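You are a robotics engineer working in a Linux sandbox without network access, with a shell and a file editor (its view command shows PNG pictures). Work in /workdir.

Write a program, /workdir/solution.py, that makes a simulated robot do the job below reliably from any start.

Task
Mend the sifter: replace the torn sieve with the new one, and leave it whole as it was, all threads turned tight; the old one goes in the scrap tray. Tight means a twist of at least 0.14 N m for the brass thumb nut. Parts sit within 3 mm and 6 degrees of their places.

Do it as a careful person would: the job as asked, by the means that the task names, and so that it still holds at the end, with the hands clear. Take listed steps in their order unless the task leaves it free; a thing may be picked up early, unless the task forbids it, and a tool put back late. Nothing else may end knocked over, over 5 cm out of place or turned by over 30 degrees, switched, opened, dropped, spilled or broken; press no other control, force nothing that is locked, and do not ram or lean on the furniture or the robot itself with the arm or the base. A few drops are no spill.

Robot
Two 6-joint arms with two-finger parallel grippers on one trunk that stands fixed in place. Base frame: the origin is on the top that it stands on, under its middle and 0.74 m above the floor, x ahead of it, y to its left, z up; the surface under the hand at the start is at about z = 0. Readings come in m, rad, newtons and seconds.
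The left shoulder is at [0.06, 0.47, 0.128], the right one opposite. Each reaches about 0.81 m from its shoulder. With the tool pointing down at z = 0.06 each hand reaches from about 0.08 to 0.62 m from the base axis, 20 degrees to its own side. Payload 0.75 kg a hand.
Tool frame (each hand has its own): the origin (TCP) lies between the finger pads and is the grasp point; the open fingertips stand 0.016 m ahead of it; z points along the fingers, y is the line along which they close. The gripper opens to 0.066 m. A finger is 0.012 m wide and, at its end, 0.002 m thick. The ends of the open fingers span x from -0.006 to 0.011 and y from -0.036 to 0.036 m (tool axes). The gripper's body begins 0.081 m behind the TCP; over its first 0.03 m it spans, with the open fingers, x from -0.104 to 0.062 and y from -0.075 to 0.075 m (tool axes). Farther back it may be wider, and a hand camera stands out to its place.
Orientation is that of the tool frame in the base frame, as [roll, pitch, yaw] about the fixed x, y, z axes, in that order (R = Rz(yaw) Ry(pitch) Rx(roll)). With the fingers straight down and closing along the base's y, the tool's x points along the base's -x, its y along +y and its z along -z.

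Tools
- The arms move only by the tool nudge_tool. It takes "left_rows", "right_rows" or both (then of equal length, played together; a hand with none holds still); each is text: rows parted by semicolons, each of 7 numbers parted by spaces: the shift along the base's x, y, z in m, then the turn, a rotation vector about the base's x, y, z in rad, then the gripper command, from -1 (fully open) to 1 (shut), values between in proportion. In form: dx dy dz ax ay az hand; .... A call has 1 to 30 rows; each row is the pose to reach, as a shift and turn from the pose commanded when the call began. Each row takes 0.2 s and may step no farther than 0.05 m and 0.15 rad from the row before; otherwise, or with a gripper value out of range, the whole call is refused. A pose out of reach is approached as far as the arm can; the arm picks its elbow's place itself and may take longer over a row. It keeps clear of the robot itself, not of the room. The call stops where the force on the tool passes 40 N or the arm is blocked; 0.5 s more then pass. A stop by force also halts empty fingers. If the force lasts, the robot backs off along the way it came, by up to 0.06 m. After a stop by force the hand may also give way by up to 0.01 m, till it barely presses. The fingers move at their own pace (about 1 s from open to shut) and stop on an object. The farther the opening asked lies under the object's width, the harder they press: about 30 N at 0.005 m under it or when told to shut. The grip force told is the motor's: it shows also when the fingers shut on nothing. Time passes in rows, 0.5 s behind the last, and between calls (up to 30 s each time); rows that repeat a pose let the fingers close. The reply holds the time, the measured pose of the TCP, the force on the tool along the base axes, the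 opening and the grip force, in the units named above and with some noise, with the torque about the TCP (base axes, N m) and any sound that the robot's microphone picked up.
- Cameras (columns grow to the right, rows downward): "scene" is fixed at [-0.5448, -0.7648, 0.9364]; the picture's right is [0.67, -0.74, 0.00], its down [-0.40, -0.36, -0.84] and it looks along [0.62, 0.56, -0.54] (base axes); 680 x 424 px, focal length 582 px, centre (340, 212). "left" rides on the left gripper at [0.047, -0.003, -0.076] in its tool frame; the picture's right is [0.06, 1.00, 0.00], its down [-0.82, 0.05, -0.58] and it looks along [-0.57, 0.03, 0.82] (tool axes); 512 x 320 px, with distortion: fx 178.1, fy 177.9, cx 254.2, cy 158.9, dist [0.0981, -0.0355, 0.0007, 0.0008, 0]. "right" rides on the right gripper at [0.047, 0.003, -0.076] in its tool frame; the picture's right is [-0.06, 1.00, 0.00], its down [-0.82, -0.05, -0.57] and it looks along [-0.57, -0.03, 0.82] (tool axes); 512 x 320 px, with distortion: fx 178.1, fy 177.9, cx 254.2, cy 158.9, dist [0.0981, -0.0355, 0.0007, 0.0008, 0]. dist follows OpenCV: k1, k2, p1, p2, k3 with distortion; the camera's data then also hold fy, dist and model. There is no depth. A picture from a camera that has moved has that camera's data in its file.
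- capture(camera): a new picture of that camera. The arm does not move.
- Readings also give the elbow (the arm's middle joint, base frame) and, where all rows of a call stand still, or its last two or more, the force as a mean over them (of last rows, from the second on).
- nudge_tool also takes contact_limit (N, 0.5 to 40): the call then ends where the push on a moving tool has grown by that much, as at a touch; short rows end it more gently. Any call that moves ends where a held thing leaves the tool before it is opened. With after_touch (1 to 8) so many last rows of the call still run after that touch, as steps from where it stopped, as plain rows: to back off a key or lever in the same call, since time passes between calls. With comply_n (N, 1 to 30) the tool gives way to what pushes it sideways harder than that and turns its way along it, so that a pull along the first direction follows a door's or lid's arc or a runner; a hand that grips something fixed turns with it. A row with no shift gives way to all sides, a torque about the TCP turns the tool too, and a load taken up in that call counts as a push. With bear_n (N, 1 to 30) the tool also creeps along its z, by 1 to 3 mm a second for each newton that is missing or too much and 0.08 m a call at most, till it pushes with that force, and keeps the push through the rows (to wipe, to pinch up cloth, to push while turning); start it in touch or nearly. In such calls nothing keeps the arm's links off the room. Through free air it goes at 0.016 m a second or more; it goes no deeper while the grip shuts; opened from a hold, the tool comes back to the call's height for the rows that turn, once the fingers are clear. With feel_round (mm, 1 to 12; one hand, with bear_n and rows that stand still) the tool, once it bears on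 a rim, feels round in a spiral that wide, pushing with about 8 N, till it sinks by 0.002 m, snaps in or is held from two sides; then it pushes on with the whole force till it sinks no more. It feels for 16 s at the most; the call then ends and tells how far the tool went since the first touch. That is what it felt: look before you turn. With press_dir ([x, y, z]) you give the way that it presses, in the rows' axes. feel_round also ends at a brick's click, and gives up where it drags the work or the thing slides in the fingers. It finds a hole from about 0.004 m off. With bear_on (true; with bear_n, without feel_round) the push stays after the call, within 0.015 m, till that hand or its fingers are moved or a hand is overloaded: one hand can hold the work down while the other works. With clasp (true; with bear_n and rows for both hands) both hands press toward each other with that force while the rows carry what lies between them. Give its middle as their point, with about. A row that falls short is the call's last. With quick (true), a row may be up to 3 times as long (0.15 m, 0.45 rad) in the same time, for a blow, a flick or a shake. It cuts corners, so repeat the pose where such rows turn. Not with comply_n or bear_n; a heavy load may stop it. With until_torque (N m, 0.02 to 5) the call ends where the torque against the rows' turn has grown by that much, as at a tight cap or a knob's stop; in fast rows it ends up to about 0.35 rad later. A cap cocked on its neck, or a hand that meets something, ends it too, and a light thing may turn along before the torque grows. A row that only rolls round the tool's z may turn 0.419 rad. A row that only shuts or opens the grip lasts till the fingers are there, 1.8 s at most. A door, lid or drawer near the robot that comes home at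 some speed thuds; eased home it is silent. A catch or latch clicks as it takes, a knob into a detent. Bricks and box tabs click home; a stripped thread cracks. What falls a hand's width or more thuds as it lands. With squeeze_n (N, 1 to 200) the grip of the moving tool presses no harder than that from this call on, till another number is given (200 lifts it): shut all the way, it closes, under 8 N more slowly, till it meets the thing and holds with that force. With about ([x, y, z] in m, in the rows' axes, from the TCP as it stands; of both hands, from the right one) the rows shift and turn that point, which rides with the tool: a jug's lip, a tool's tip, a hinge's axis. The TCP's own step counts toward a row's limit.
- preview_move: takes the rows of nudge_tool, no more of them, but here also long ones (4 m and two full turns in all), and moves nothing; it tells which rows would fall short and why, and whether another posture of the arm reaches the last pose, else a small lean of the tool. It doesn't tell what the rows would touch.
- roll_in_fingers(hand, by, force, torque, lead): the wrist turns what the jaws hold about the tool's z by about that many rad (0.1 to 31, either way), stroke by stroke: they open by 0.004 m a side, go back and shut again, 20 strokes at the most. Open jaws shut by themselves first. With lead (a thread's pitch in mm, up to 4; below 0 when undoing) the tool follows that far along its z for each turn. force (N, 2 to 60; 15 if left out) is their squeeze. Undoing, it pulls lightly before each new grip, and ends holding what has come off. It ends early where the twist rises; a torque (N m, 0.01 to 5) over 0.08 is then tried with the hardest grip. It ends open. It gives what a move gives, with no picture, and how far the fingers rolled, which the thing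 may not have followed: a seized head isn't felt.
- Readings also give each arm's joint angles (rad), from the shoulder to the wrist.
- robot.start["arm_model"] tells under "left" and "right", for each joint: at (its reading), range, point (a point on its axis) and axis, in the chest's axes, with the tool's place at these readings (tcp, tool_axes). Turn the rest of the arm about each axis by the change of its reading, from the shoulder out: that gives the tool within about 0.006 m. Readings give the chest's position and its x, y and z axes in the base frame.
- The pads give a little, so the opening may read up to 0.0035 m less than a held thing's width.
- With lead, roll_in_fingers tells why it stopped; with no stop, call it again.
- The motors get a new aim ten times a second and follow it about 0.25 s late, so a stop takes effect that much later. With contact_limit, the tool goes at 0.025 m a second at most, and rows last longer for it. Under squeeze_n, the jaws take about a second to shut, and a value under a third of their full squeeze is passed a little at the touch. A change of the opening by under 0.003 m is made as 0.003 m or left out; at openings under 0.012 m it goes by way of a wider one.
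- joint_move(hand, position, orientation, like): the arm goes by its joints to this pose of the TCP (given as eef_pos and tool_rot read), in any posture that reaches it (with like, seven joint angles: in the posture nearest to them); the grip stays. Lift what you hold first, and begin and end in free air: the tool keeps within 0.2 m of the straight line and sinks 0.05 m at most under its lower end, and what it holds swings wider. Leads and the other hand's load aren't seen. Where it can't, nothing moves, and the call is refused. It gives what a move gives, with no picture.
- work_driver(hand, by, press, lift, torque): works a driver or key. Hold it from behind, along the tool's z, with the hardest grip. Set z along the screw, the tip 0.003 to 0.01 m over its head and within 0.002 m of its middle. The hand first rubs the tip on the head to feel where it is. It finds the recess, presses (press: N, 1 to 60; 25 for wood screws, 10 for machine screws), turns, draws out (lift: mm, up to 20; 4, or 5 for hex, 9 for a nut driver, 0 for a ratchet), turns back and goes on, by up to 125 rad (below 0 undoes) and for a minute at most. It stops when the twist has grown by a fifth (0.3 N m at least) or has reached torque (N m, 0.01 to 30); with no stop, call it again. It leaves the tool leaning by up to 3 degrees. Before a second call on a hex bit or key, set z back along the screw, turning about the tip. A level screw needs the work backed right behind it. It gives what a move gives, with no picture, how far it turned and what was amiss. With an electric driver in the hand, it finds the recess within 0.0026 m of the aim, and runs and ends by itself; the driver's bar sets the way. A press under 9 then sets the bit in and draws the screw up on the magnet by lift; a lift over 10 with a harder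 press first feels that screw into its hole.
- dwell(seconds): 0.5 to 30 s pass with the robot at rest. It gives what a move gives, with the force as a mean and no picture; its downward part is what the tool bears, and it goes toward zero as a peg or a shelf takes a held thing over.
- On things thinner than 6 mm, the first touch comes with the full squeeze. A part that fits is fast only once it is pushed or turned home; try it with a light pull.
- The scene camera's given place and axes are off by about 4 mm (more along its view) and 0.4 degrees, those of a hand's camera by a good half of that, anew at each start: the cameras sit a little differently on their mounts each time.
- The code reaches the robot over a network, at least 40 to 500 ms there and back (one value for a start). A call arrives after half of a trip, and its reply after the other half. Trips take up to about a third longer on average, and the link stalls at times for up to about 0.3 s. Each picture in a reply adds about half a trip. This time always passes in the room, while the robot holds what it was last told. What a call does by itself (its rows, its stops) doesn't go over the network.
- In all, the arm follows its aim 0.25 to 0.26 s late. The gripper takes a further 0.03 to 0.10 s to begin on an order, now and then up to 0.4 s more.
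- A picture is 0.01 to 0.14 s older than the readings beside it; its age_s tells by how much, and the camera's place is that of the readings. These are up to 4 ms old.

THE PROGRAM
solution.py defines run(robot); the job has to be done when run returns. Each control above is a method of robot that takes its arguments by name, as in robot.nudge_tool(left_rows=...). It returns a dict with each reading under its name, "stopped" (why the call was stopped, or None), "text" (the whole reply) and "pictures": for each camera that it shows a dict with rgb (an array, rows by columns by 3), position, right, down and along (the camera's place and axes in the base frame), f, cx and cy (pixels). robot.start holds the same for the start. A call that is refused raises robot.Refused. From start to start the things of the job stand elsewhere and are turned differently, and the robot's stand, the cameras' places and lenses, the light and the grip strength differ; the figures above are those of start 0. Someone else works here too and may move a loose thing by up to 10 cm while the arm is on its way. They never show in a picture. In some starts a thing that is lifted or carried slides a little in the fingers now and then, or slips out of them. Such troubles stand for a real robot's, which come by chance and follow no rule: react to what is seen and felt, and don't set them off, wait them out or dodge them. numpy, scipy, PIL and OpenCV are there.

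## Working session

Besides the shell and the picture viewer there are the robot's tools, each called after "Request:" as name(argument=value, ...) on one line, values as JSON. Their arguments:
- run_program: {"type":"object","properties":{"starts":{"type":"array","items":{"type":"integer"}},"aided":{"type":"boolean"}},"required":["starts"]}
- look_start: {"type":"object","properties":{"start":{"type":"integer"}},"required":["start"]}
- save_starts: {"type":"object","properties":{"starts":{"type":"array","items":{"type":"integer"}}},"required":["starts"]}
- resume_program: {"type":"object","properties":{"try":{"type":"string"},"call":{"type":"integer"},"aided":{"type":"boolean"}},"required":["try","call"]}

Start 0 reads:
clock: 0.0
left_eef_pos: [0.3274, 0.2606, 0.2901]
left_tool_rot: [3.129, -0.018, 3.14]
left_wrist_force: [0.2, -0.4, -0.7]
left_wrist_torque: [0.05, 0.0, 0.0]
left_width: 0.066
left_finger_force: 0.1
left_joint angles: [0.663, -0.033, 0.0, 1.401, 0.002, 1.794, 0.66]
left_elbow: [0.0988, 0.4391, 0.4301]
right_eef_pos: [0.3002, -0.4691, 0.324]
right_tool_rot: [-3.14, -0.018, -3.133]
right_wrist_force: [0.6, -0.6, 0.7]
right_wrist_torque: [0.02, 0.0, 0.0]
right_width: 0.066
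right_finger_force: 0.0
right_joint angles: [0.005, -0.333, 0.0, 1.59, -0.002, 1.902, -0.005]
right_elbow: [0.0181, -0.4699, 0.431]
chest position: [-0.0001, 0.0, 0.128]
chest axes: [[1.0, 0.0, 0.0], [0.0, 1.0, 0.0], [0.0, 0.0, 1.0]]
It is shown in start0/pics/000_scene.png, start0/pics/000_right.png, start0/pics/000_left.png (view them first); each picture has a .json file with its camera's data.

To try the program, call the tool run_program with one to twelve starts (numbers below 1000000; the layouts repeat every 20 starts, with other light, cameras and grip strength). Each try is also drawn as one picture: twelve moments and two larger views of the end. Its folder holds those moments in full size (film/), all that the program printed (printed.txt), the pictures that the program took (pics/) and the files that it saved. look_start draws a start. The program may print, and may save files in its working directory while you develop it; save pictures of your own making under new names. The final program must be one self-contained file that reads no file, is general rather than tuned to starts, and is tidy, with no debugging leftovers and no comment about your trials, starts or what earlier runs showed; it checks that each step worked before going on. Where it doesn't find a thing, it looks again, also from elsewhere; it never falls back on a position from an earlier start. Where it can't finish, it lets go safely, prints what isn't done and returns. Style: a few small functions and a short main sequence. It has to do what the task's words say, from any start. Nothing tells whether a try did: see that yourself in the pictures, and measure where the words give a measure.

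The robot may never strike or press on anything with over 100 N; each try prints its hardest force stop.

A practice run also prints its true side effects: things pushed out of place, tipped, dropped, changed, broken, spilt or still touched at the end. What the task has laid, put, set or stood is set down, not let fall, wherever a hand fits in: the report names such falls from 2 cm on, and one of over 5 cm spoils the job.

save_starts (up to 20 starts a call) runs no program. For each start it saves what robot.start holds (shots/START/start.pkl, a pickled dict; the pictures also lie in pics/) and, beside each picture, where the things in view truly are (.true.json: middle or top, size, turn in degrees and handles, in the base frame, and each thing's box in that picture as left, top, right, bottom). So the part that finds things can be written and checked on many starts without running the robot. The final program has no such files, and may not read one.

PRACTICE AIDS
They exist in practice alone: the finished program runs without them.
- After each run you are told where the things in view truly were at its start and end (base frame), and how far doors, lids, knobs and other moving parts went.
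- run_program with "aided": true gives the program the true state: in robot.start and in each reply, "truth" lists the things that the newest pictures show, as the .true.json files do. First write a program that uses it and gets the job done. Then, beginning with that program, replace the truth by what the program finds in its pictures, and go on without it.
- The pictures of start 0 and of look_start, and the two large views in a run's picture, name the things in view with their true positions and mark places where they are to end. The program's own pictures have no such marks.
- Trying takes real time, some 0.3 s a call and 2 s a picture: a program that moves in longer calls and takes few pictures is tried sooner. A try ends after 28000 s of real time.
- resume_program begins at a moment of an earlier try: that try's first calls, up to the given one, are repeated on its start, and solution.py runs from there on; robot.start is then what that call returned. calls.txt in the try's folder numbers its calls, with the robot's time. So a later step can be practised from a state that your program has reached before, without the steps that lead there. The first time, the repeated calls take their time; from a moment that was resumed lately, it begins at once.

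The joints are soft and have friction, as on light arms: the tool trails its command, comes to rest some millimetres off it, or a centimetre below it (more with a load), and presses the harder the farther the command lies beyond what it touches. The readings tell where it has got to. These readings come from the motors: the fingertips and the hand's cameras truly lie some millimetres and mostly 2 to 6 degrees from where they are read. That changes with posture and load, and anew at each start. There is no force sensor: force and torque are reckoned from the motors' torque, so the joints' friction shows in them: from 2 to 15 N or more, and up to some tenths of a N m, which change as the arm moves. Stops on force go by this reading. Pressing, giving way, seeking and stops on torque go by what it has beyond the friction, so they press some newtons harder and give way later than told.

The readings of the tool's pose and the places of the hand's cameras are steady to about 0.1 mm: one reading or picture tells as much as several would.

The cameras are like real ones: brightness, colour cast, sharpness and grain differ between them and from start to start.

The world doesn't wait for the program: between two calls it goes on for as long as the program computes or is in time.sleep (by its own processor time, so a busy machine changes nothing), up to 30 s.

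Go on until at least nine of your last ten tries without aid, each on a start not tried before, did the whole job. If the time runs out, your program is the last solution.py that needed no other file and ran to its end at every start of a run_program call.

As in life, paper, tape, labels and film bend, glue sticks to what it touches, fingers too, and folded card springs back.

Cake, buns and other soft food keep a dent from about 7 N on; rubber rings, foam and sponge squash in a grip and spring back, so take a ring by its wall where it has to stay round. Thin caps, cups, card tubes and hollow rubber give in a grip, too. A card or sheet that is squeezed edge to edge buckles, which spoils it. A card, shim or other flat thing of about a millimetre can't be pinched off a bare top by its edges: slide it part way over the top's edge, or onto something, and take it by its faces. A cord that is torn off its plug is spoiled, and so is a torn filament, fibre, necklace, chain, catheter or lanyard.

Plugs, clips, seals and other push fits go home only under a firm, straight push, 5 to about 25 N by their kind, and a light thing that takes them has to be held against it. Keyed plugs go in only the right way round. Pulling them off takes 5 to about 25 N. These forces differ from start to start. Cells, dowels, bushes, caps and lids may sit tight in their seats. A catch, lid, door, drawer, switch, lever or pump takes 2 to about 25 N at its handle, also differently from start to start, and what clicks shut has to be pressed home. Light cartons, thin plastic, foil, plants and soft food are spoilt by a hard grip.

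```bash
cd /workdir; ls -laR . | head -50; cat start0/pics/*.json; nproc; free -g; python3 -c "import cv2, scipy, numpy; print(cv2.__version__, scipy.__version__, numpy.__version__)"; pip list 2>/dev/null
```

```text
.:
total 16
drwxr-xr-x  4 agent agent 4096 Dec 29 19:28 .
drwxr-xr-x 22 root  root  4096 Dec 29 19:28 ..
drwxr-xr-x  2 agent agent 4096 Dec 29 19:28 pics
drwxr-xr-x  3 agent agent 4096 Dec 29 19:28 start0

./pics:
total 8
drwxr-xr-x 2 agent agent 4096 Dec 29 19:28 .
drwxr-xr-x 4 agent agent 4096 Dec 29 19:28 ..

./start0:
total 12
drwxr-xr-x 3 agent agent 4096 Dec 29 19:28 .
drwxr-xr-x 4 agent agent 4096 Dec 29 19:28 ..
drwxr-xr-x 2 agent agent 4096 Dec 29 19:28 pics

./start0/pics:
total 860
drwxr-xr-x 2 agent agent   4096 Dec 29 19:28 .
drwxr-xr-x 3 agent agent   4096 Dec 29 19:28 ..
-rw-r--r-- 1 agent agent    274 Jan  1  1970 000_left.json
-rw-r--r-- 1 agent agent 272631 Jan  1  1970 000_left.png
-rw-r--r-- 1 agent agent    278 Jan  1  1970 000_right.json
-rw-r--r-- 1 agent agent 192266 Jan  1  1970 000_right.png
-rw-r--r-- 1 agent agent    199 Jan  1  1970 000_scene.json
-rw-r--r-- 1 agent agent 391374 Jan  1  1970 000_scene.png
{"position": [0.2817, 0.2567, 0.3663], "right": [-0.0557, 0.9984, 0.0117], "down": [0.826, 0.0395, 0.5623], "along": [0.5609, 0.041, -0.8268], "f": 178.1, "cx": 254.2, "cy": 158.9, "fy": 177.9, "dist": [0.0981, -0.0355, 0.0007, 0.0008, 0], "model": "radial", "age_s": 0.044}{"position": [0.254, -0.4661, 0.4002], "right": [0.0519, 0.9986, -0.0028], "down": [0.8267, -0.0414, 0.5612], "along": [0.5603, -0.0314, -0.8278], "f": 178.1, "cx": 254.2, "cy": 158.9, "fy": 177.9, "dist": [0.0981, -0.0355, 0.0007, 0.0008, 0], "model": "radial", "age_s": 0.023}{"position": [-0.5448, -0.7648, 0.9364], "right": [0.6709, -0.7416, 0.0], "down": [-0.401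, -0.3628, -0.8412], "along": [0.6238, 0.5643, -0.5407], "f": 582.5, "cx": 340.0, "cy": 212.0, "age_s": 0.023}2
               total        used        free      shared  buff/cache   available
Mem:               3           0           3           0           0           3
Swap:              0           0           0
4.12.0 1.16.1 2.3.5
```

View /workdir/start0/pics/000_scene.png

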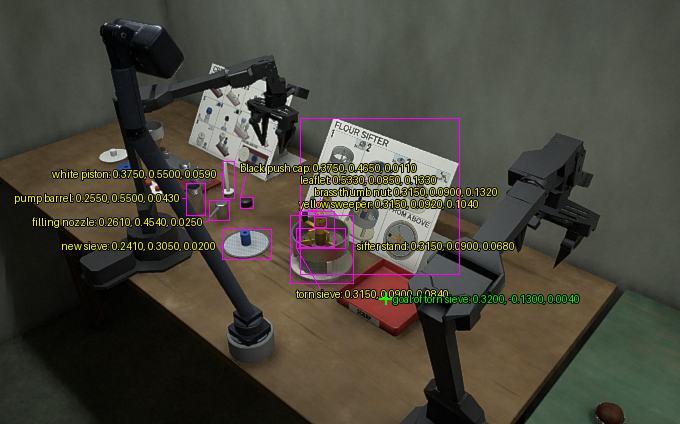

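View /workdir/start0/pics/000_right.png

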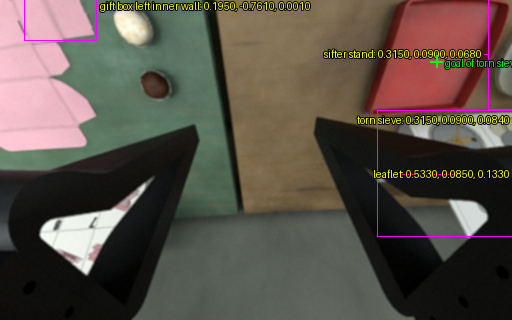

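View /workdir/start0/pics/000_left.png

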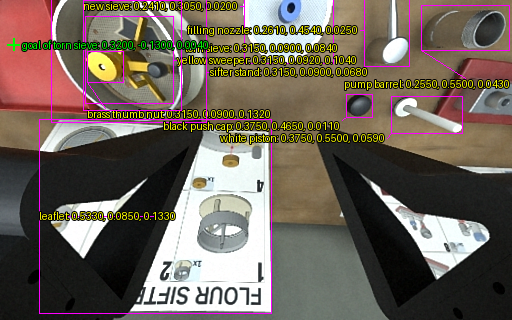

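Request:
save_starts(starts=[0,1,2,3,4,5,6,7,8,9,10,11,12,13,14,15,16,17,18,19])

```text
shots/0: start.pkl, pics/000_scene.true.json, pics/000_right.true.json, pics/000_left.true.json
shots/1: start.pkl, pics/000_scene.true.json, pics/000_right.true.json, pics/000_left.true.json
shots/2: start.pkl, pics/000_scene.true.json, pics/000_right.true.json, pics/000_left.true.json
shots/3: start.pkl, pics/000_scene.true.json, pics/000_right.true.json, pics/000_left.true.json
shots/4: start.pkl, pics/000_scene.true.json, pics/000_right.true.json, pics/000_left.true.json
shots/5: start.pkl, pics/000_scene.true.json, pics/000_right.true.json, pics/000_left.true.json
shots/6: start.pkl, pics/000_scene.true.json, pics/000_right.true.json, pics/000_left.true.json
shots/7: start.pkl, pics/000_scene.true.json, pics/000_right.true.json, pics/000_left.true.json
shots/8: start.pkl, pics/000_scene.true.json, pics/000_right.true.json, pics/000_left.true.json
shots/9: start.pkl, pics/000_scene.true.json, pics/000_right.true.json, pics/000_left.true.json
shots/10: start.pkl, pics/000_scene.true.json, pics/000_right.true.json, pics/000_left.true.json
shots/11: start.pkl, pics/000_scene.true.json, pics/000_right.true.json, pics/000_left.true.json
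shots/12: start.pkl, pics/000_scene.true.json, pics/000_right.true.json, pics/000_left.true.json
shots/13: start.pkl, pics/000_scene.true.json, pics/000_right.true.json, pics/000_left.true.json
shots/14: start.pkl, pics/000_scene.true.json, pics/000_right.true.json, pics/000_left.true.json
shots/15: start.pkl, pics/000_scene.true.json, pics/000_right.true.json, pics/000_left.true.json
shots/16: start.pkl, pics/000_scene.true.json, pics/000_right.true.json, pics/000_left.true.json
shots/17: start.pkl, pics/000_scene.true.json, pics/000_right.true.json, pics/000_left.true.json
shots/18: start.pkl, pics/000_scene.true.json, pics/000_right.true.json, pics/000_left.true.json
shots/19: start.pkl, pics/000_scene.true.json, pics/000_right.true.json, pics/000_left.true.json
```

```bash
cd /workdir; ls shots/0 shots/0/pics; cat shots/0/pics/000_scene.true.json; echo; python3 -c "
import pickle
d=pickle.load(open('shots/0/start.pkl','rb'))
for k,v in d.items():
    if k=='pictures':
        for c,p in v.items(): print(c,{a:(b.shape if a=='rgb' else b) for a,b in p.items()})
    else: print(k,repr(v))
"
```

```text
shots/0:
pics
start.pkl

shots/0/pics:
000_left.json
000_left.png
000_left.true.json
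000_right.json
000_right.png
000_right.true.json
000_scene.json
000_scene.png
000_scene.true.json
{"time_s": 0.0, "things": [{"name": "new sieve", "centre": [0.241, 0.305, 0.02], "size": [0.133, 0.133, 0.04], "yaw": 139.0, "tilt": 0, "foot_top_z": [0.0, 0.04], "box": [222, 229, 271, 259]}, {"name": "yellow sweeper", "centre": [0.315, 0.092, 0.104], "size": [0.12, 0.102, 0.068], "yaw": -90.0, "tilt": 0, "foot_top_z": [0.07, 0.138], "box": [299, 211, 334, 247]}, {"name": "brass thumb nut", "centre": [0.315, 0.09, 0.132], "size": [0.028, 0.028, 0.014], "yaw": -90.0, "tilt": 0, "foot_top_z": [0.125, 0.139], "box": [314, 217, 326, 227]}, {"name": "torn sieve", "centre": [0.315, 0.09, 0.084], "size": [0.133, 0.133, 0.04], "yaw": -90.0, "tilt": 0, "foot_top_z": [0.064, 0.104], "box": [296, 228, 345, 248]}, {"name": "scrap tray", "top": [0.32, -0.13, 0.004], "size": [0.176, 0.176], "yaw": -90.0}, {"name": "sifter stand", "centre": [0.315, 0.09, 0.068], "size": [0.164, 0.164, 0.137], "yaw": -90.0, "tilt": 0, "foot_top_z": [0.0, 0.137], "box": [290, 215, 353, 283]}, {"name": "filling nozzle", "centre": [0.261, 0.454, 0.025], "size": [0.036, 0.089, 0.05], "yaw": -65.0, "tilt": 0, "foot_top_z": [0.0, 0.05], "box": [209, 200, 229, 220]}, {"name": "leaflet", "centre": [0.533, 0.085, 0.133], "size": [0.42, 0.193, 0.265], "yaw": -90.0, "tilt": 0, "foot_top_z": [0.0, 0.265], "box": [300, 118, 459, 274]}, {"name": "black push cap", "centre": [0.375, 0.465, 0.011], "size": [0.038, 0.038, 0.022], "yaw": -90.0, "tilt": 0, "foot_top_z": [0.0, 0.022], "box": [240, 197, 253, 208]}, {"name": "white piston", "centre": [0.375, 0.55, 0.059], "size": [0.035, 0.035, 0.118], "yaw": -90.0, "tilt": 0, "foot_top_z": [0.0, 0.118], "box": [223, 161, 234, 198]}, {"name": "pump barrel", "centre": [0.255, 0.55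, 0.043], "size": [0.047, 0.047, 0.085], "yaw": -90.0, "tilt": 0, "foot_top_z": [0.0, 0.085], "box": [186, 183, 205, 215]}, {"name": "gift box left inner wall", "centre": [0.195, -0.761, 0.001], "handles": [[0.195, -0.741, 0.001]], "moves": "turns", "axis": [1.0, 0.0, 0.0], "pivot": [0.195, -0.788, 0.001], "now": 0.0, "shut_open": [90.0, 0.0]}]}
stopped None
text 'clock: 0.0\nleft_eef_pos: [0.3274, 0.2606, 0.2901]\nleft_tool_rot: [3.129, -0.018, 3.14]\nleft_wrist_force: [0.2, -0.4, -0.7]\nleft_wrist_torque: [0.05, 0.0, 0.0]\nleft_width: 0.066\nleft_finger_force: 0.1\nleft_joint angles: [0.663, -0.033, 0.0, 1.401, 0.002, 1.794, 0.66]\nleft_elbow: [0.0988, 0.4391, 0.4301]\nright_eef_pos: [0.3002, -0.4691, 0.324]\nright_tool_rot: [-3.14, -0.018, -3.133]\nright_wrist_force: [0.6, -0.6, 0.7]\nright_wrist_torque: [0.02, 0.0, 0.0]\nright_width: 0.066\nright_finger_force: 0.0\nright_joint angles: [0.005, -0.333, 0.0, 1.59, -0.002, 1.902, -0.005]\nright_elbow: [0.0181, -0.4699, 0.431]\nchest position: [-0.0001, 0.0, 0.128]\nchest axes: [[1.0, 0.0, 0.0], [0.0, 1.0, 0.0], [0.0, 0.0, 1.0]]'
clock 0.0
left_eef_pos [0.3274, 0.2606, 0.2901]
left_tool_rot [3.129, -0.018, 3.14]
left_wrist_force [0.2, -0.4, -0.7]
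left_wrist_torque [0.05, 0.0, 0.0]
left_width 0.066
left_finger_force 0.1
left_joint angles [0.663, -0.033, 0.0, 1.401, 0.002, 1.794, 0.66]
left_elbow [0.0988, 0.4391, 0.4301]
right_eef_pos [0.3002, -0.4691, 0.324]
right_tool_rot [-3.14, -0.018, -3.133]
right_wrist_force [0.6, -0.6, 0.7]
right_wrist_torque [0.02, 0.0, 0.0]
right_width 0.066
right_finger_force 0.0
right_joint angles [0.005, -0.333, 0.0, 1.59, -0.002, 1.902, -0.005]
right_elbow [0.0181, -0.4699, 0.431]
chest position [-0.0001, 0.0, 0.128]
chest axes [[1.0, 0.0, 0.0], [0.0, 1.0, 0.0], [0.0, 0.0, 1.0]]
scene {'position': array([-0.5448, -0.7648,  0.9364]), 'right': array([ 0.6709, -0.7416,  0.    ]), 'down': array([-0.401 , -0.3628, -0.8412]), 'along': array([ 0.6238,  0.5643, -0.5407]), 'f': 582.5, 'cx': 340.0, 'cy': 212.0, 'age_s': 0.023, 'rgb': (424, 680, 3)}
right {'position': array([ 0.254 , -0.4661,  0.4002]), 'right': array([ 0.0519,  0.9986, -0.0028]), 'down': array([ 0.8267, -0.0414,  0.5612]), 'along': array([ 0.5603, -0.0314, -0.8278]), 'f': 178.1, 'cx': 254.2, 'cy': 158.9, 'fy': 177.9, 'dist': array([ 0.0981, -0.0355,  0.0007,  0.0008,  0.    ]), 'model': 'radial', 'age_s': 0.023, 'rgb': (320, 512, 3)}
left {'position': array([0.2817, 0.2567, 0.3663]), 'right': array([-0.0557,  0.9984,  0.0117]), 'down': array([0.826 , 0.0395, 0.5623]), 'along': array([ 0.5609,  0.041 , -0.8268]), 'f': 178.1, 'cx': 254.2, 'cy': 158.9, 'fy': 177.9, 'dist': array([ 0.0981, -0.0355,  0.0007,  0.0008,  0.    ]), 'model': 'radial', 'age_s': 0.044, 'rgb': (320, 512, 3)}
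arm_model {'left': {'at': [0.6627, -0.03229, 0.0, 1.4015, 0.00192, 1.79333, 0.65991], 'range': [[-3.05433, 3.05433], [-1.81514, 1.22173], [0.0, 0.0], [0.03491, 3.10669], [-3.05433, 3.05433], [-1.8326, 2.19911], [-3.05433, 3.05433]], 'point': [[0.06, 0.47, -0.048], [0.06, 0.47, 0.0], [0.06, 0.47, 0.0], [0.0993, 0.4394, 0.3018], [0.2537, 0.3188, 0.3419], [0.331, 0.2585, 0.3619], [0.3291, 0.2597, 0.2572]], 'axis': [[0.0, 0.0, -1.0], [0.6153, 0.7883, 0.0], [0.0, 0.0, 0.0], [0.6153, 0.7883, 0.0], [-0.7723, 0.6028, -0.2002], [0.6156, 0.7881, -0.0019], [0.0177, -0.0114, 0.9998]], 'slides': [False, False, False, False, False, False, False], 'tcp': [0.3275, 0.2608, 0.1622], 'tool_axes': [[-0.9999, 0.0023, 0.0169], [0.0025, 0.9999, 0.0114], [-0.0169, 0.0114, -0.9998]]}, 'right': {'at': [0.00471, -0.33266, 0.0, 1.58947, -0.00122, 1.90328, -0.00576], 'range': [[-3.05433, 3.05433], [-1.81514, 1.22173], [0.0, 0.0], [0.03491, 3.10669], [-3.05433, 3.05433], [-1.8326, 2.19911], [-3.05433, 3.05433]], 'point': [[0.06, -0.47, -0.048], [0.06, -0.47, 0.0], [0.06, -0.47, 0.0], [0.0183, -0.4702, 0.303], [0.2086, -0.4693, 0.3648], [0.3037, -0.4688, 0.3957], [0.3017, -0.469, 0.291]], 'axis': [[0.0, 0.0, 1.0], [-0.0048, 1.0, 0.0], [0.0, 0.0, 0.0], [-0.0048, 1.0, 0.0], [0.9511, 0.0045, 0.3088], [-0.0044, 1.0, -0.0012], [-0.0185, -0.0013, -0.9998]], 'slides': [False, False, False, False, False, False, False], 'tcp': [0.3001, -0.4691, 0.196], 'tool_axes': [[-0.9998, -0.0094, 0.0177], [-0.0094, 1.0, -0.0011], [-0.0177, -0.0012, -0.9998]]}}
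```

```bash
cd /workdir; mkdir -p tmp; python3 -c "
import cv2,numpy as np
for g in range(0,20,6):
    ims=[cv2.imread(f'shots/{i}/pics/000_scene.png') if i<20 else np.zeros((424,680,3),np.uint8) for i in range(g,g+6)]
    cv2.imwrite(f'tmp/scenes{g}.png',np.vstack([np.hstack(ims[i:i+2]) for i in (0,2,4)]))
"
```

```text
(no output)
```

View /workdir/tmp/scenes0.png

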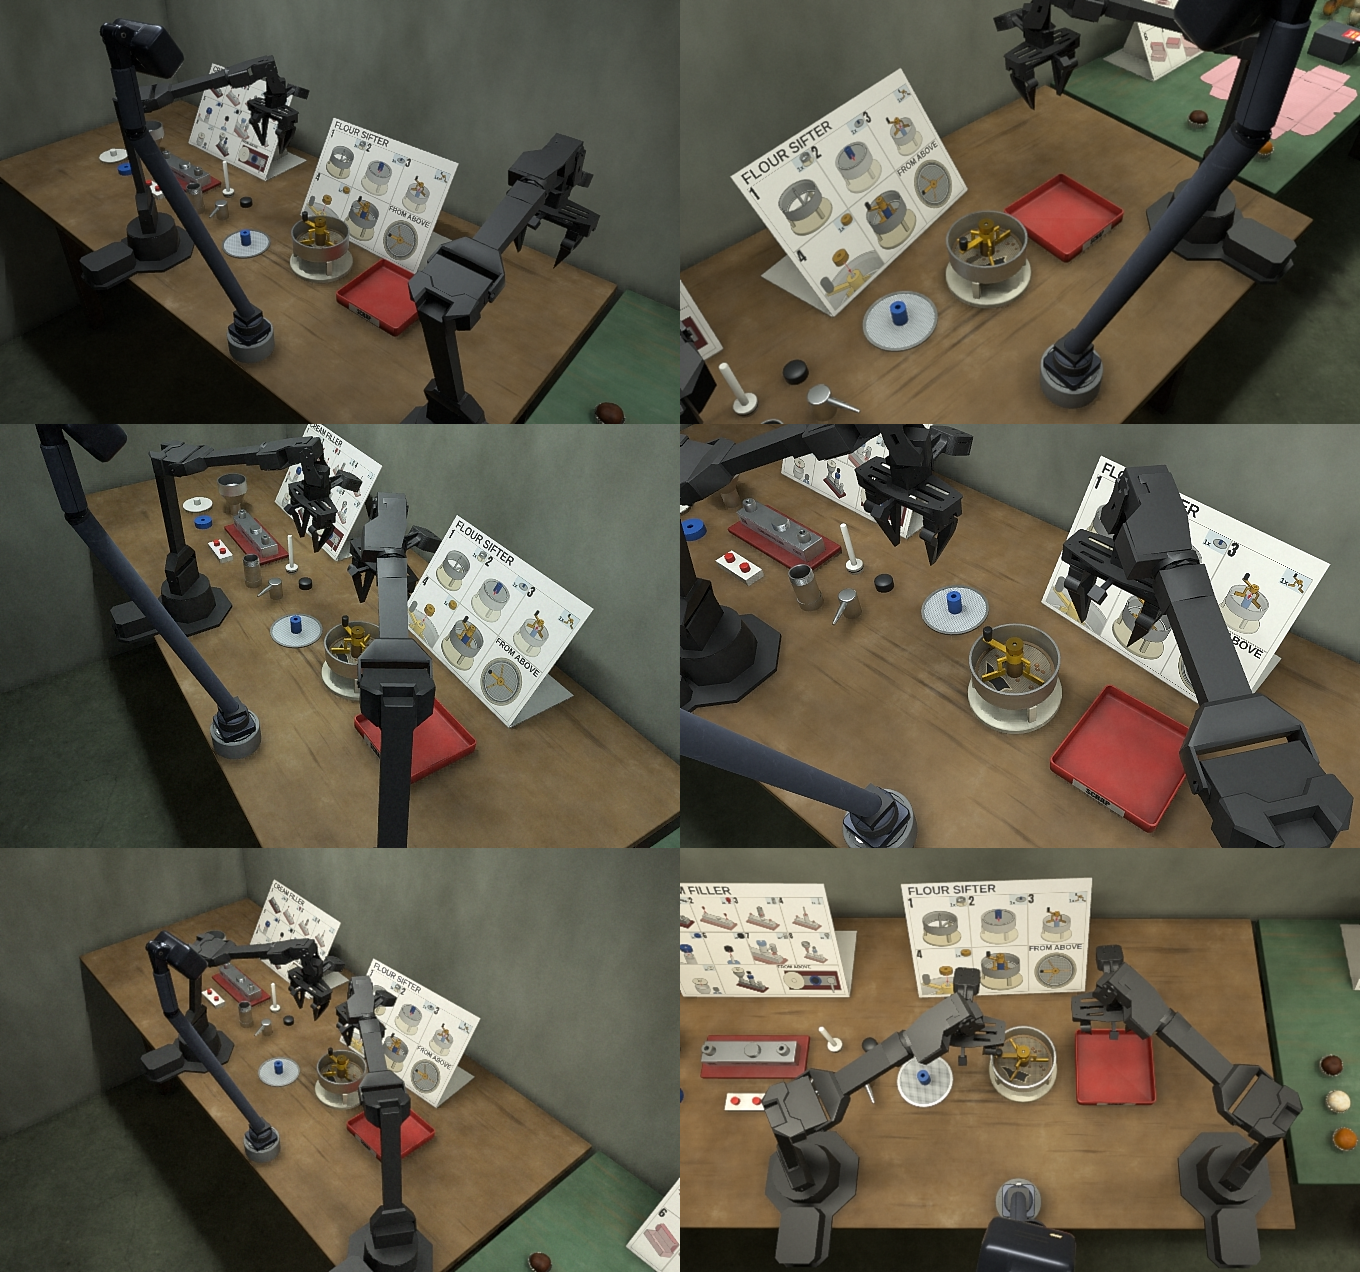

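```bash
cd /workdir; python3 -c "
import json,pickle
for i in range(20):
    t=json.load(open(f'shots/{i}/pics/000_scene.true.json'))['things']
    d=pickle.load(open(f'shots/{i}/start.pkl','rb'))
    print(i,d['left_eef_pos'],d['right_eef_pos'],d['pictures']['scene']['position'], d['chest position'])
    for x in t:
        if x['name'] in('new sieve','sifter stand','scrap tray','leaflet','brass thumb nut','yellow sweeper'): print('    ',x['name'],x.get('centre',x.get('top')),x['size'],x['yaw'])
    print('     others',[x['name'] for x in t if x['name'] not in('new sieve','sifter stand','scrap tray','leaflet','brass thumb nut','yellow sweeper','torn sieve')])
"
```

```text
0 [0.3274, 0.2606, 0.2901] [0.3002, -0.4691, 0.324] [-0.5448 -0.7648  0.9364] [-0.0001, 0.0, 0.128]
     new sieve [0.241, 0.305, 0.02] [0.133, 0.133, 0.04] 139.0
     yellow sweeper [0.315, 0.092, 0.104] [0.12, 0.102, 0.068] -90.0
     brass thumb nut [0.315, 0.09, 0.132] [0.028, 0.028, 0.014] -90.0
     scrap tray [0.32, -0.13, 0.004] [0.176, 0.176] -90.0
     sifter stand [0.315, 0.09, 0.068] [0.164, 0.164, 0.137] -90.0
     leaflet [0.533, 0.085, 0.133] [0.42, 0.193, 0.265] -90.0
     others ['filling nozzle', 'black push cap', 'white piston', 'pump barrel', 'gift box left inner wall']
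1 [0.3964, 0.4689, 0.2836] [0.3238, -0.2646, 0.2905] [-0.3225  0.4347  0.853 ] [-0.0, -0.0001, 0.128]
     new sieve [0.295, 0.126, 0.02] [0.133, 0.133, 0.04] -94.0
     yellow sweeper [0.265, -0.058, 0.104] [0.12, 0.102, 0.068] -90.0
     brass thumb nut [0.265, -0.06, 0.132] [0.028, 0.028, 0.014] -90.0
     scrap tray [0.27, -0.28, 0.004] [0.176, 0.176] -90.0
     leaflet [0.554, 0.59, 0.133] [0.42, 0.193, 0.265] -90.0
     scrap tray [0.27, -0.28, 0.015] [0.185, 0.185, 0.03] -90.0
     sifter stand [0.265, -0.06, 0.068] [0.164, 0.164, 0.137] -90.0
     leaflet [0.529, 0.029, 0.133] [0.42, 0.193, 0.265] -76.0
     others ['white piston', 'filler base', 'pump barrel', 'black push cap', 'filling nozzle', 'cream hopper']
2 [0.2909, 0.202, 0.2902] [0.2741, -0.0908, 0.3118] [-0.2009 -0.7846  0.9623] [0.0, 0.0001, 0.128]
     new sieve [0.265, 0.253, 0.02] [0.133, 0.133, 0.04] 15.0
     yellow sweeper [0.315, 0.042, 0.104] [0.12, 0.102, 0.068] -90.0
     brass thumb nut [0.315, 0.04, 0.132] [0.028, 0.028, 0.014] -90.0
     scrap tray [0.32, -0.18, 0.004] [0.176, 0.176] -90.0
     sifter stand [0.315, 0.04, 0.068] [0.164, 0.164, 0.137] -90.0
     scrap tray [0.32, -0.18, 0.015] [0.185, 0.185, 0.03] -90.0
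     leaflet [0.608, -0.05, 0.133] [0.42, 0.193, 0.265] -90.0
     others ['filling nozzle', 'black push cap', 'pump barrel', 'white piston']
3 [0.2632, 0.1213, 0.3152] [0.3148, -0.16, 0.2893] [-0.1531 -0.3623  0.8443] [-0.0, -0.0002, 0.128]
     new sieve [0.408, 0.204, 0.02] [0.133, 0.133, 0.04] -111.0
     yellow sweeper [0.315, -0.008, 0.104] [0.12, 0.102, 0.068] -90.0
     brass thumb nut [0.315, -0.01, 0.132] [0.028, 0.028, 0.014] -90.0
     scrap tray [0.32, -0.23, 0.004] [0.176, 0.176] -90.0
     scrap tray [0.32, -0.23, 0.015] [0.185, 0.185, 0.03] -90.0
     sifter stand [0.315, -0.01, 0.068] [0.164, 0.164, 0.137] -90.0
     leaflet [0.595, -0.142, 0.133] [0.42, 0.193, 0.265] -96.0
     others ['filling nozzle', 'black push cap', 'pump barrel', 'white piston']
4 [0.263, 0.1216, 0.2895] [0.2762, -0.0824, 0.2887] [-0.4678 -0.9397  1.3064] [0.0001, 0.0, 0.1279]
     new sieve [0.208, 0.228, 0.02] [0.133, 0.133, 0.04] 10.0
     yellow sweeper [0.315, 0.042, 0.104] [0.12, 0.102, 0.068] -90.0
     brass thumb nut [0.315, 0.04, 0.132] [0.028, 0.028, 0.014] -90.0
     scrap tray [0.32, -0.18, 0.004] [0.176, 0.176] -90.0
     sifter stand [0.315, 0.04, 0.068] [0.164, 0.164, 0.137] -90.0
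     scrap tray [0.32, -0.18, 0.015] [0.185, 0.185, 0.03] -90.0
     leaflet [0.568, 0.024, 0.133] [0.42, 0.193, 0.265] -85.0
     others ['filling nozzle', 'black push cap']
5 [0.2677, 0.1091, 0.2893] [0.3088, -0.1717, 0.2895] [-0.1144 -0.003   1.3491] [0.0001, 0.0001, 0.1278]
     new sieve [0.289, 0.226, 0.02] [0.133, 0.133, 0.04] 2.0
     yellow sweeper [0.315, -0.008, 0.104] [0.12, 0.102, 0.068] -90.0
     brass thumb nut [0.315, -0.01, 0.132] [0.028, 0.028, 0.014] -90.0
     scrap tray [0.32, -0.23, 0.004] [0.176, 0.176] -90.0
     sifter stand [0.315, -0.01, 0.068] [0.164, 0.164, 0.137] -90.0
     scrap tray [0.32, -0.23, 0.015] [0.185, 0.185, 0.03] -90.0
     leaflet [0.613, 0.047, 0.133] [0.42, 0.193, 0.265] -87.0
     others ['filling nozzle', 'black push cap', 'pump barrel', 'white piston']
6 [0.2774, 0.08, 0.2886] [0.268, -0.108, 0.289] [-0.5058  0.9208  1.2809] [-0.0, -0.0, 0.128]
     new sieve [0.238, 0.199, 0.02] [0.133, 0.133, 0.04] 140.0
     yellow sweeper [0.265, -0.008, 0.104] [0.12, 0.102, 0.068] -90.0
     brass thumb nut [0.265, -0.01, 0.132] [0.028, 0.028, 0.014] -90.0
     scrap tray [0.27, -0.23, 0.004] [0.176, 0.176] -90.0
     sifter stand [0.265, -0.01, 0.068] [0.164, 0.164, 0.137] -90.0
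     scrap tray [0.27, -0.23, 0.015] [0.185, 0.185, 0.03] -90.0
     leaflet [0.547, -0.085, 0.133] [0.42, 0.193, 0.265] -81.0
     others ['filling nozzle', 'black push cap']
7 [0.3001, 0.4699, 0.324] [0.284, -0.2118, 0.3156] [-0.311   0.5864  0.7561] [-0.0001, 0.0001, 0.1279]
     new sieve [0.29, 0.154, 0.02] [0.133, 0.133, 0.04] 47.0
     yellow sweeper [0.315, -0.058, 0.104] [0.12, 0.102, 0.068] -90.0
     brass thumb nut [0.315, -0.06, 0.132] [0.028, 0.028, 0.014] -90.0
     scrap tray [0.32, -0.28, 0.004] [0.176, 0.176] -90.0
     scrap tray [0.32, -0.28, 0.015] [0.185, 0.185, 0.03] -90.0
     sifter stand [0.315, -0.06, 0.068] [0.164, 0.164, 0.137] -90.0
     leaflet [0.604, 0.59, 0.133] [0.42, 0.193, 0.265] -90.0
     leaflet [0.557, 0.008, 0.133] [0.42, 0.193, 0.265] -85.0
     others ['pump barrel', 'white piston', 'filler base', 'filling nozzle', 'valve holder', 'black push cap', 'cream hopper']
8 [0.3144, 0.1633, 0.2895] [0.2738, -0.0929, 0.2889] [-0.0459 -0.404   0.9016] [-0.0, -0.0, 0.128]
     new sieve [0.264, 0.26, 0.02] [0.133, 0.133, 0.04] 126.0
     yellow sweeper [0.265, 0.042, 0.104] [0.12, 0.102, 0.068] -90.0
     brass thumb nut [0.265, 0.04, 0.132] [0.028, 0.028, 0.014] -90.0
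     scrap tray [0.27, -0.18, 0.004] [0.176, 0.176] -90.0
     sifter stand [0.265, 0.04, 0.068] [0.164, 0.164, 0.137] -90.0
     scrap tray [0.27, -0.18, 0.015] [0.185, 0.185, 0.03] -90.0
     leaflet [0.522, -0.1, 0.133] [0.42, 0.193, 0.265] -82.0
     others ['filling nozzle', 'black push cap', 'white piston', 'pump barrel']
9 [0.2624, 0.1215, 0.2895] [0.2644, -0.1162, 0.289] [-0.2567 -0.1781  1.3405] [-0.0, -0.0002, 0.128]
     new sieve [0.229, 0.209, 0.02] [0.133, 0.133, 0.04] 139.0
     yellow sweeper [0.265, -0.008, 0.104] [0.12, 0.102, 0.068] -90.0
     brass thumb nut [0.265, -0.01, 0.132] [0.028, 0.028, 0.014] -90.0
     scrap tray [0.27, -0.23, 0.004] [0.176, 0.176] -90.0
     sifter stand [0.265, -0.01, 0.068] [0.164, 0.164, 0.137] -90.0
     leaflet [0.486, -0.075, 0.133] [0.42, 0.193, 0.265] -91.0
     scrap tray [0.27, -0.23, 0.015] [0.185, 0.185, 0.03] -90.0
     others ['filling nozzle', 'black push cap', 'pump barrel', 'white piston']
10 [0.2698, 0.1052, 0.2895] [0.3123, -0.1654, 0.2893] [-0.1851 -0.4429  0.7763] [0.0001, 0.0001, 0.1279]
     new sieve [0.286, 0.196, 0.02] [0.133, 0.133, 0.04] 112.0
     yellow sweeper [0.315, -0.008, 0.104] [0.12, 0.102, 0.068] -90.0
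     brass thumb nut [0.315, -0.01, 0.132] [0.028, 0.028, 0.014] -90.0
     scrap tray [0.32, -0.23, 0.004] [0.176, 0.176] -90.0
     scrap tray [0.32, -0.23, 0.015] [0.185, 0.185, 0.03] -90.0
     sifter stand [0.315, -0.01, 0.068] [0.164, 0.164, 0.137] -90.0
     leaflet [0.609, -0.048, 0.133] [0.42, 0.193, 0.265] -96.0
     others ['filling nozzle', 'black push cap', 'pump barrel', 'white piston']
11 [0.264, 0.1179, 0.2896] [0.2691, -0.1022, 0.2891] [-0.2034 -0.7512  1.0146] [-0.0003, -0.0, 0.128]
     new sieve [0.375, 0.188, 0.02] [0.133, 0.133, 0.04] -8.0
     yellow sweeper [0.315, -0.008, 0.104] [0.12, 0.102, 0.068] -90.0
     brass thumb nut [0.315, -0.01, 0.132] [0.028, 0.028, 0.014] -90.0
     scrap tray [0.32, -0.23, 0.004] [0.176, 0.176] -90.0
     sifter stand [0.315, -0.01, 0.068] [0.164, 0.164, 0.137] -90.0
     scrap tray [0.32, -0.23, 0.015] [0.185, 0.185, 0.03] -90.0
     leaflet [0.606, -0.018, 0.133] [0.42, 0.193, 0.265] -91.0
     others ['filling nozzle', 'black push cap', 'pump barrel', 'white piston']
12 [0.2774, 0.0819, 0.2888] [0.3098, -0.1697, 0.2895] [ 0.1161 -0.8127  0.461 ] [-0.0, -0.0, 0.1278]
     new sieve [0.346, 0.169, 0.02] [0.133, 0.133, 0.04] -83.0
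     yellow sweeper [0.315, -0.008, 0.104] [0.12, 0.102, 0.068] -90.0
     brass thumb nut [0.315, -0.01, 0.132] [0.028, 0.028, 0.014] -90.0
     scrap tray [0.32, -0.23, 0.004] [0.176, 0.176] -90.0
     sifter stand [0.315, -0.01, 0.068] [0.164, 0.164, 0.137] -90.0
     scrap tray [0.32, -0.23, 0.015] [0.185, 0.185, 0.03] -90.0
     leaflet [0.572, -0.131, 0.133] [0.42, 0.193, 0.265] -80.0
     others ['filling nozzle', 'black push cap']
13 [0.3965, 0.4714, 0.285] [0.3017, -0.1848, 0.2899] [-0.2825  0.7548  1.1637] [-0.0001, 0.0002, 0.1279]
     new sieve [0.305, 0.153, 0.02] [0.133, 0.133, 0.04] -80.0
     yellow sweeper [0.315, -0.058, 0.104] [0.12, 0.102, 0.068] -90.0
     brass thumb nut [0.315, -0.06, 0.132] [0.028, 0.028, 0.014] -90.0
     scrap tray [0.32, -0.28, 0.004] [0.176, 0.176] -90.0
     sifter stand [0.315, -0.06, 0.068] [0.164, 0.164, 0.137] -90.0
     scrap tray [0.32, -0.28, 0.015] [0.185, 0.185, 0.03] -90.0
     leaflet [0.604, 0.59, 0.133] [0.42, 0.193, 0.265] -90.0
     leaflet [0.553, -0.077, 0.133] [0.42, 0.193, 0.265] -92.0
     others ['white piston', 'filler base', 'pump barrel', 'black push cap', 'filling nozzle', 'cream hopper']
14 [0.3004, 0.4692, 0.3237] [0.2925, -0.1997, 0.3227] [0.0098 0.6258 0.9062] [-0.0, 0.0, 0.128]
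     new sieve [0.363, 0.126, 0.02] [0.133, 0.133, 0.04] 179.0
     yellow sweeper [0.315, -0.058, 0.104] [0.12, 0.102, 0.068] -90.0
     brass thumb nut [0.315, -0.06, 0.132] [0.028, 0.028, 0.014] -90.0
     scrap tray [0.32, -0.28, 0.004] [0.176, 0.176] -90.0
     sifter stand [0.315, -0.06, 0.068] [0.164, 0.164, 0.137] -90.0
     scrap tray [0.32, -0.28, 0.015] [0.185, 0.185, 0.03] -90.0
     leaflet [0.604, 0.59, 0.133] [0.42, 0.193, 0.265] -90.0
     leaflet [0.598, -0.002, 0.133] [0.42, 0.193, 0.265] -93.0
     others ['pump barrel', 'white piston', 'filler base', 'filling nozzle', 'valve holder', 'black push cap', 'cream hopper']
15 [0.3965, 0.4687, 0.2856] [0.2869, -0.2073, 0.2904] [-0.231   0.5665  0.8747] [0.0, -0.0001, 0.128]
     new sieve [0.213, 0.149, 0.02] [0.133, 0.133, 0.04] -39.0
     yellow sweeper [0.265, -0.058, 0.104] [0.12, 0.102, 0.068] -90.0
     brass thumb nut [0.265, -0.06, 0.132] [0.028, 0.028, 0.014] -90.0
     scrap tray [0.27, -0.28, 0.004] [0.176, 0.176] -90.0
     leaflet [0.554, 0.59, 0.133] [0.42, 0.193, 0.265] -90.0
     scrap tray [0.27, -0.28, 0.015] [0.185, 0.185, 0.03] -90.0
     sifter stand [0.265, -0.06, 0.068] [0.164, 0.164, 0.137] -90.0
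     leaflet [0.537, -0.179, 0.133] [0.42, 0.193, 0.265] -82.0
     others ['white piston', 'filler base', 'pump barrel', 'black push cap', 'filling nozzle', 'cream hopper']
16 [0.2761, 0.0842, 0.2888] [0.2718, -0.0968, 0.2891] [-0.0933 -0.0111  0.6509] [-0.0001, 0.0001, 0.128]
     new sieve [0.334, 0.214, 0.02] [0.133, 0.133, 0.04] 14.0
     yellow sweeper [0.315, -0.008, 0.104] [0.12, 0.102, 0.068] -90.0
     brass thumb nut [0.315, -0.01, 0.132] [0.028, 0.028, 0.014] -90.0
     scrap tray [0.32, -0.23, 0.004] [0.176, 0.176] -90.0
     sifter stand [0.315, -0.01, 0.068] [0.164, 0.164, 0.137] -90.0
     scrap tray [0.32, -0.23, 0.015] [0.185, 0.185, 0.03] -90.0
     leaflet [0.594, -0.03, 0.133] [0.42, 0.193, 0.265] -96.0
     others ['filling nozzle', 'black push cap', 'pump barrel']
17 [0.3, 0.1873, 0.2902] [0.2805, -0.0692, 0.2888] [-0.1976 -0.6378  0.5041] [-0.0, 0.0002, 0.128]
     new sieve [0.261, 0.25, 0.02] [0.133, 0.133, 0.04] -60.0
     yellow sweeper [0.265, 0.042, 0.104] [0.12, 0.102, 0.068] -90.0
     brass thumb nut [0.265, 0.04, 0.132] [0.028, 0.028, 0.014] -90.0
     scrap tray [0.27, -0.18, 0.004] [0.176, 0.176] -90.0
     sifter stand [0.265, 0.04, 0.068] [0.164, 0.164, 0.137] -90.0
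     leaflet [0.524, 0.145, 0.133] [0.42, 0.193, 0.265] -84.0
     scrap tray [0.27, -0.18, 0.015] [0.185, 0.185, 0.03] -90.0
     others ['filling nozzle', 'black push cap', 'white piston', 'pump barrel']
18 [0.2676, 0.1114, 0.2891] [0.3037, -0.1813, 0.2896] [-0.185  -0.7888  1.0127] [-0.0001, -0.0, 0.1279]
     new sieve [0.336, 0.184, 0.02] [0.133, 0.133, 0.04] -160.0
     yellow sweeper [0.315, -0.008, 0.104] [0.12, 0.102, 0.068] -90.0
     brass thumb nut [0.315, -0.01, 0.132] [0.028, 0.028, 0.014] -90.0
     scrap tray [0.32, -0.23, 0.004] [0.176, 0.176] -90.0
     scrap tray [0.32, -0.23, 0.015] [0.185, 0.185, 0.03] -90.0
     sifter stand [0.315, -0.01, 0.068] [0.164, 0.164, 0.137] -90.0
     leaflet [0.564, 0.04, 0.133] [0.42, 0.193, 0.265] -88.0
     others ['filling nozzle', 'black push cap', 'pump barrel', 'white piston']
19 [0.2698, 0.1058, 0.2893] [0.2721, -0.0977, 0.2887] [-0.2287 -0.6508  1.1052] [0.0, 0.0002, 0.1279]
     new sieve [0.316, 0.192, 0.02] [0.133, 0.133, 0.04] -12.0
     yellow sweeper [0.265, -0.008, 0.104] [0.12, 0.102, 0.068] -90.0
     brass thumb nut [0.265, -0.01, 0.132] [0.028, 0.028, 0.014] -90.0
     scrap tray [0.27, -0.23, 0.004] [0.176, 0.176] -90.0
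     sifter stand [0.265, -0.01, 0.068] [0.164, 0.164, 0.137] -90.0
     scrap tray [0.27, -0.23, 0.015] [0.185, 0.185, 0.03] -90.0
     leaflet [0.546, -0.107, 0.133] [0.42, 0.193, 0.265] -82.0
     others ['filling nozzle', 'black push cap', 'pump barrel', 'white piston']
```

```bash
cd /workdir; python3 -c "
import cv2,numpy as np,json
for g in (6,12):
    ims=[cv2.imread(f'shots/{i}/pics/000_scene.png') for i in range(g,g+6)]
    cv2.imwrite(f'tmp/scenes{g}.png',np.vstack([np.hstack(ims[i:i+2]) for i in (0,2,4)]))
im=cv2.imread('shots/1/pics/000_scene.png')
cv2.imwrite('tmp/a.png',cv2.resize(im[60:360,40:400],None,fx=4,fy=4,interpolation=cv2.INTER_CUBIC))
"
```

```text
(no output)
```

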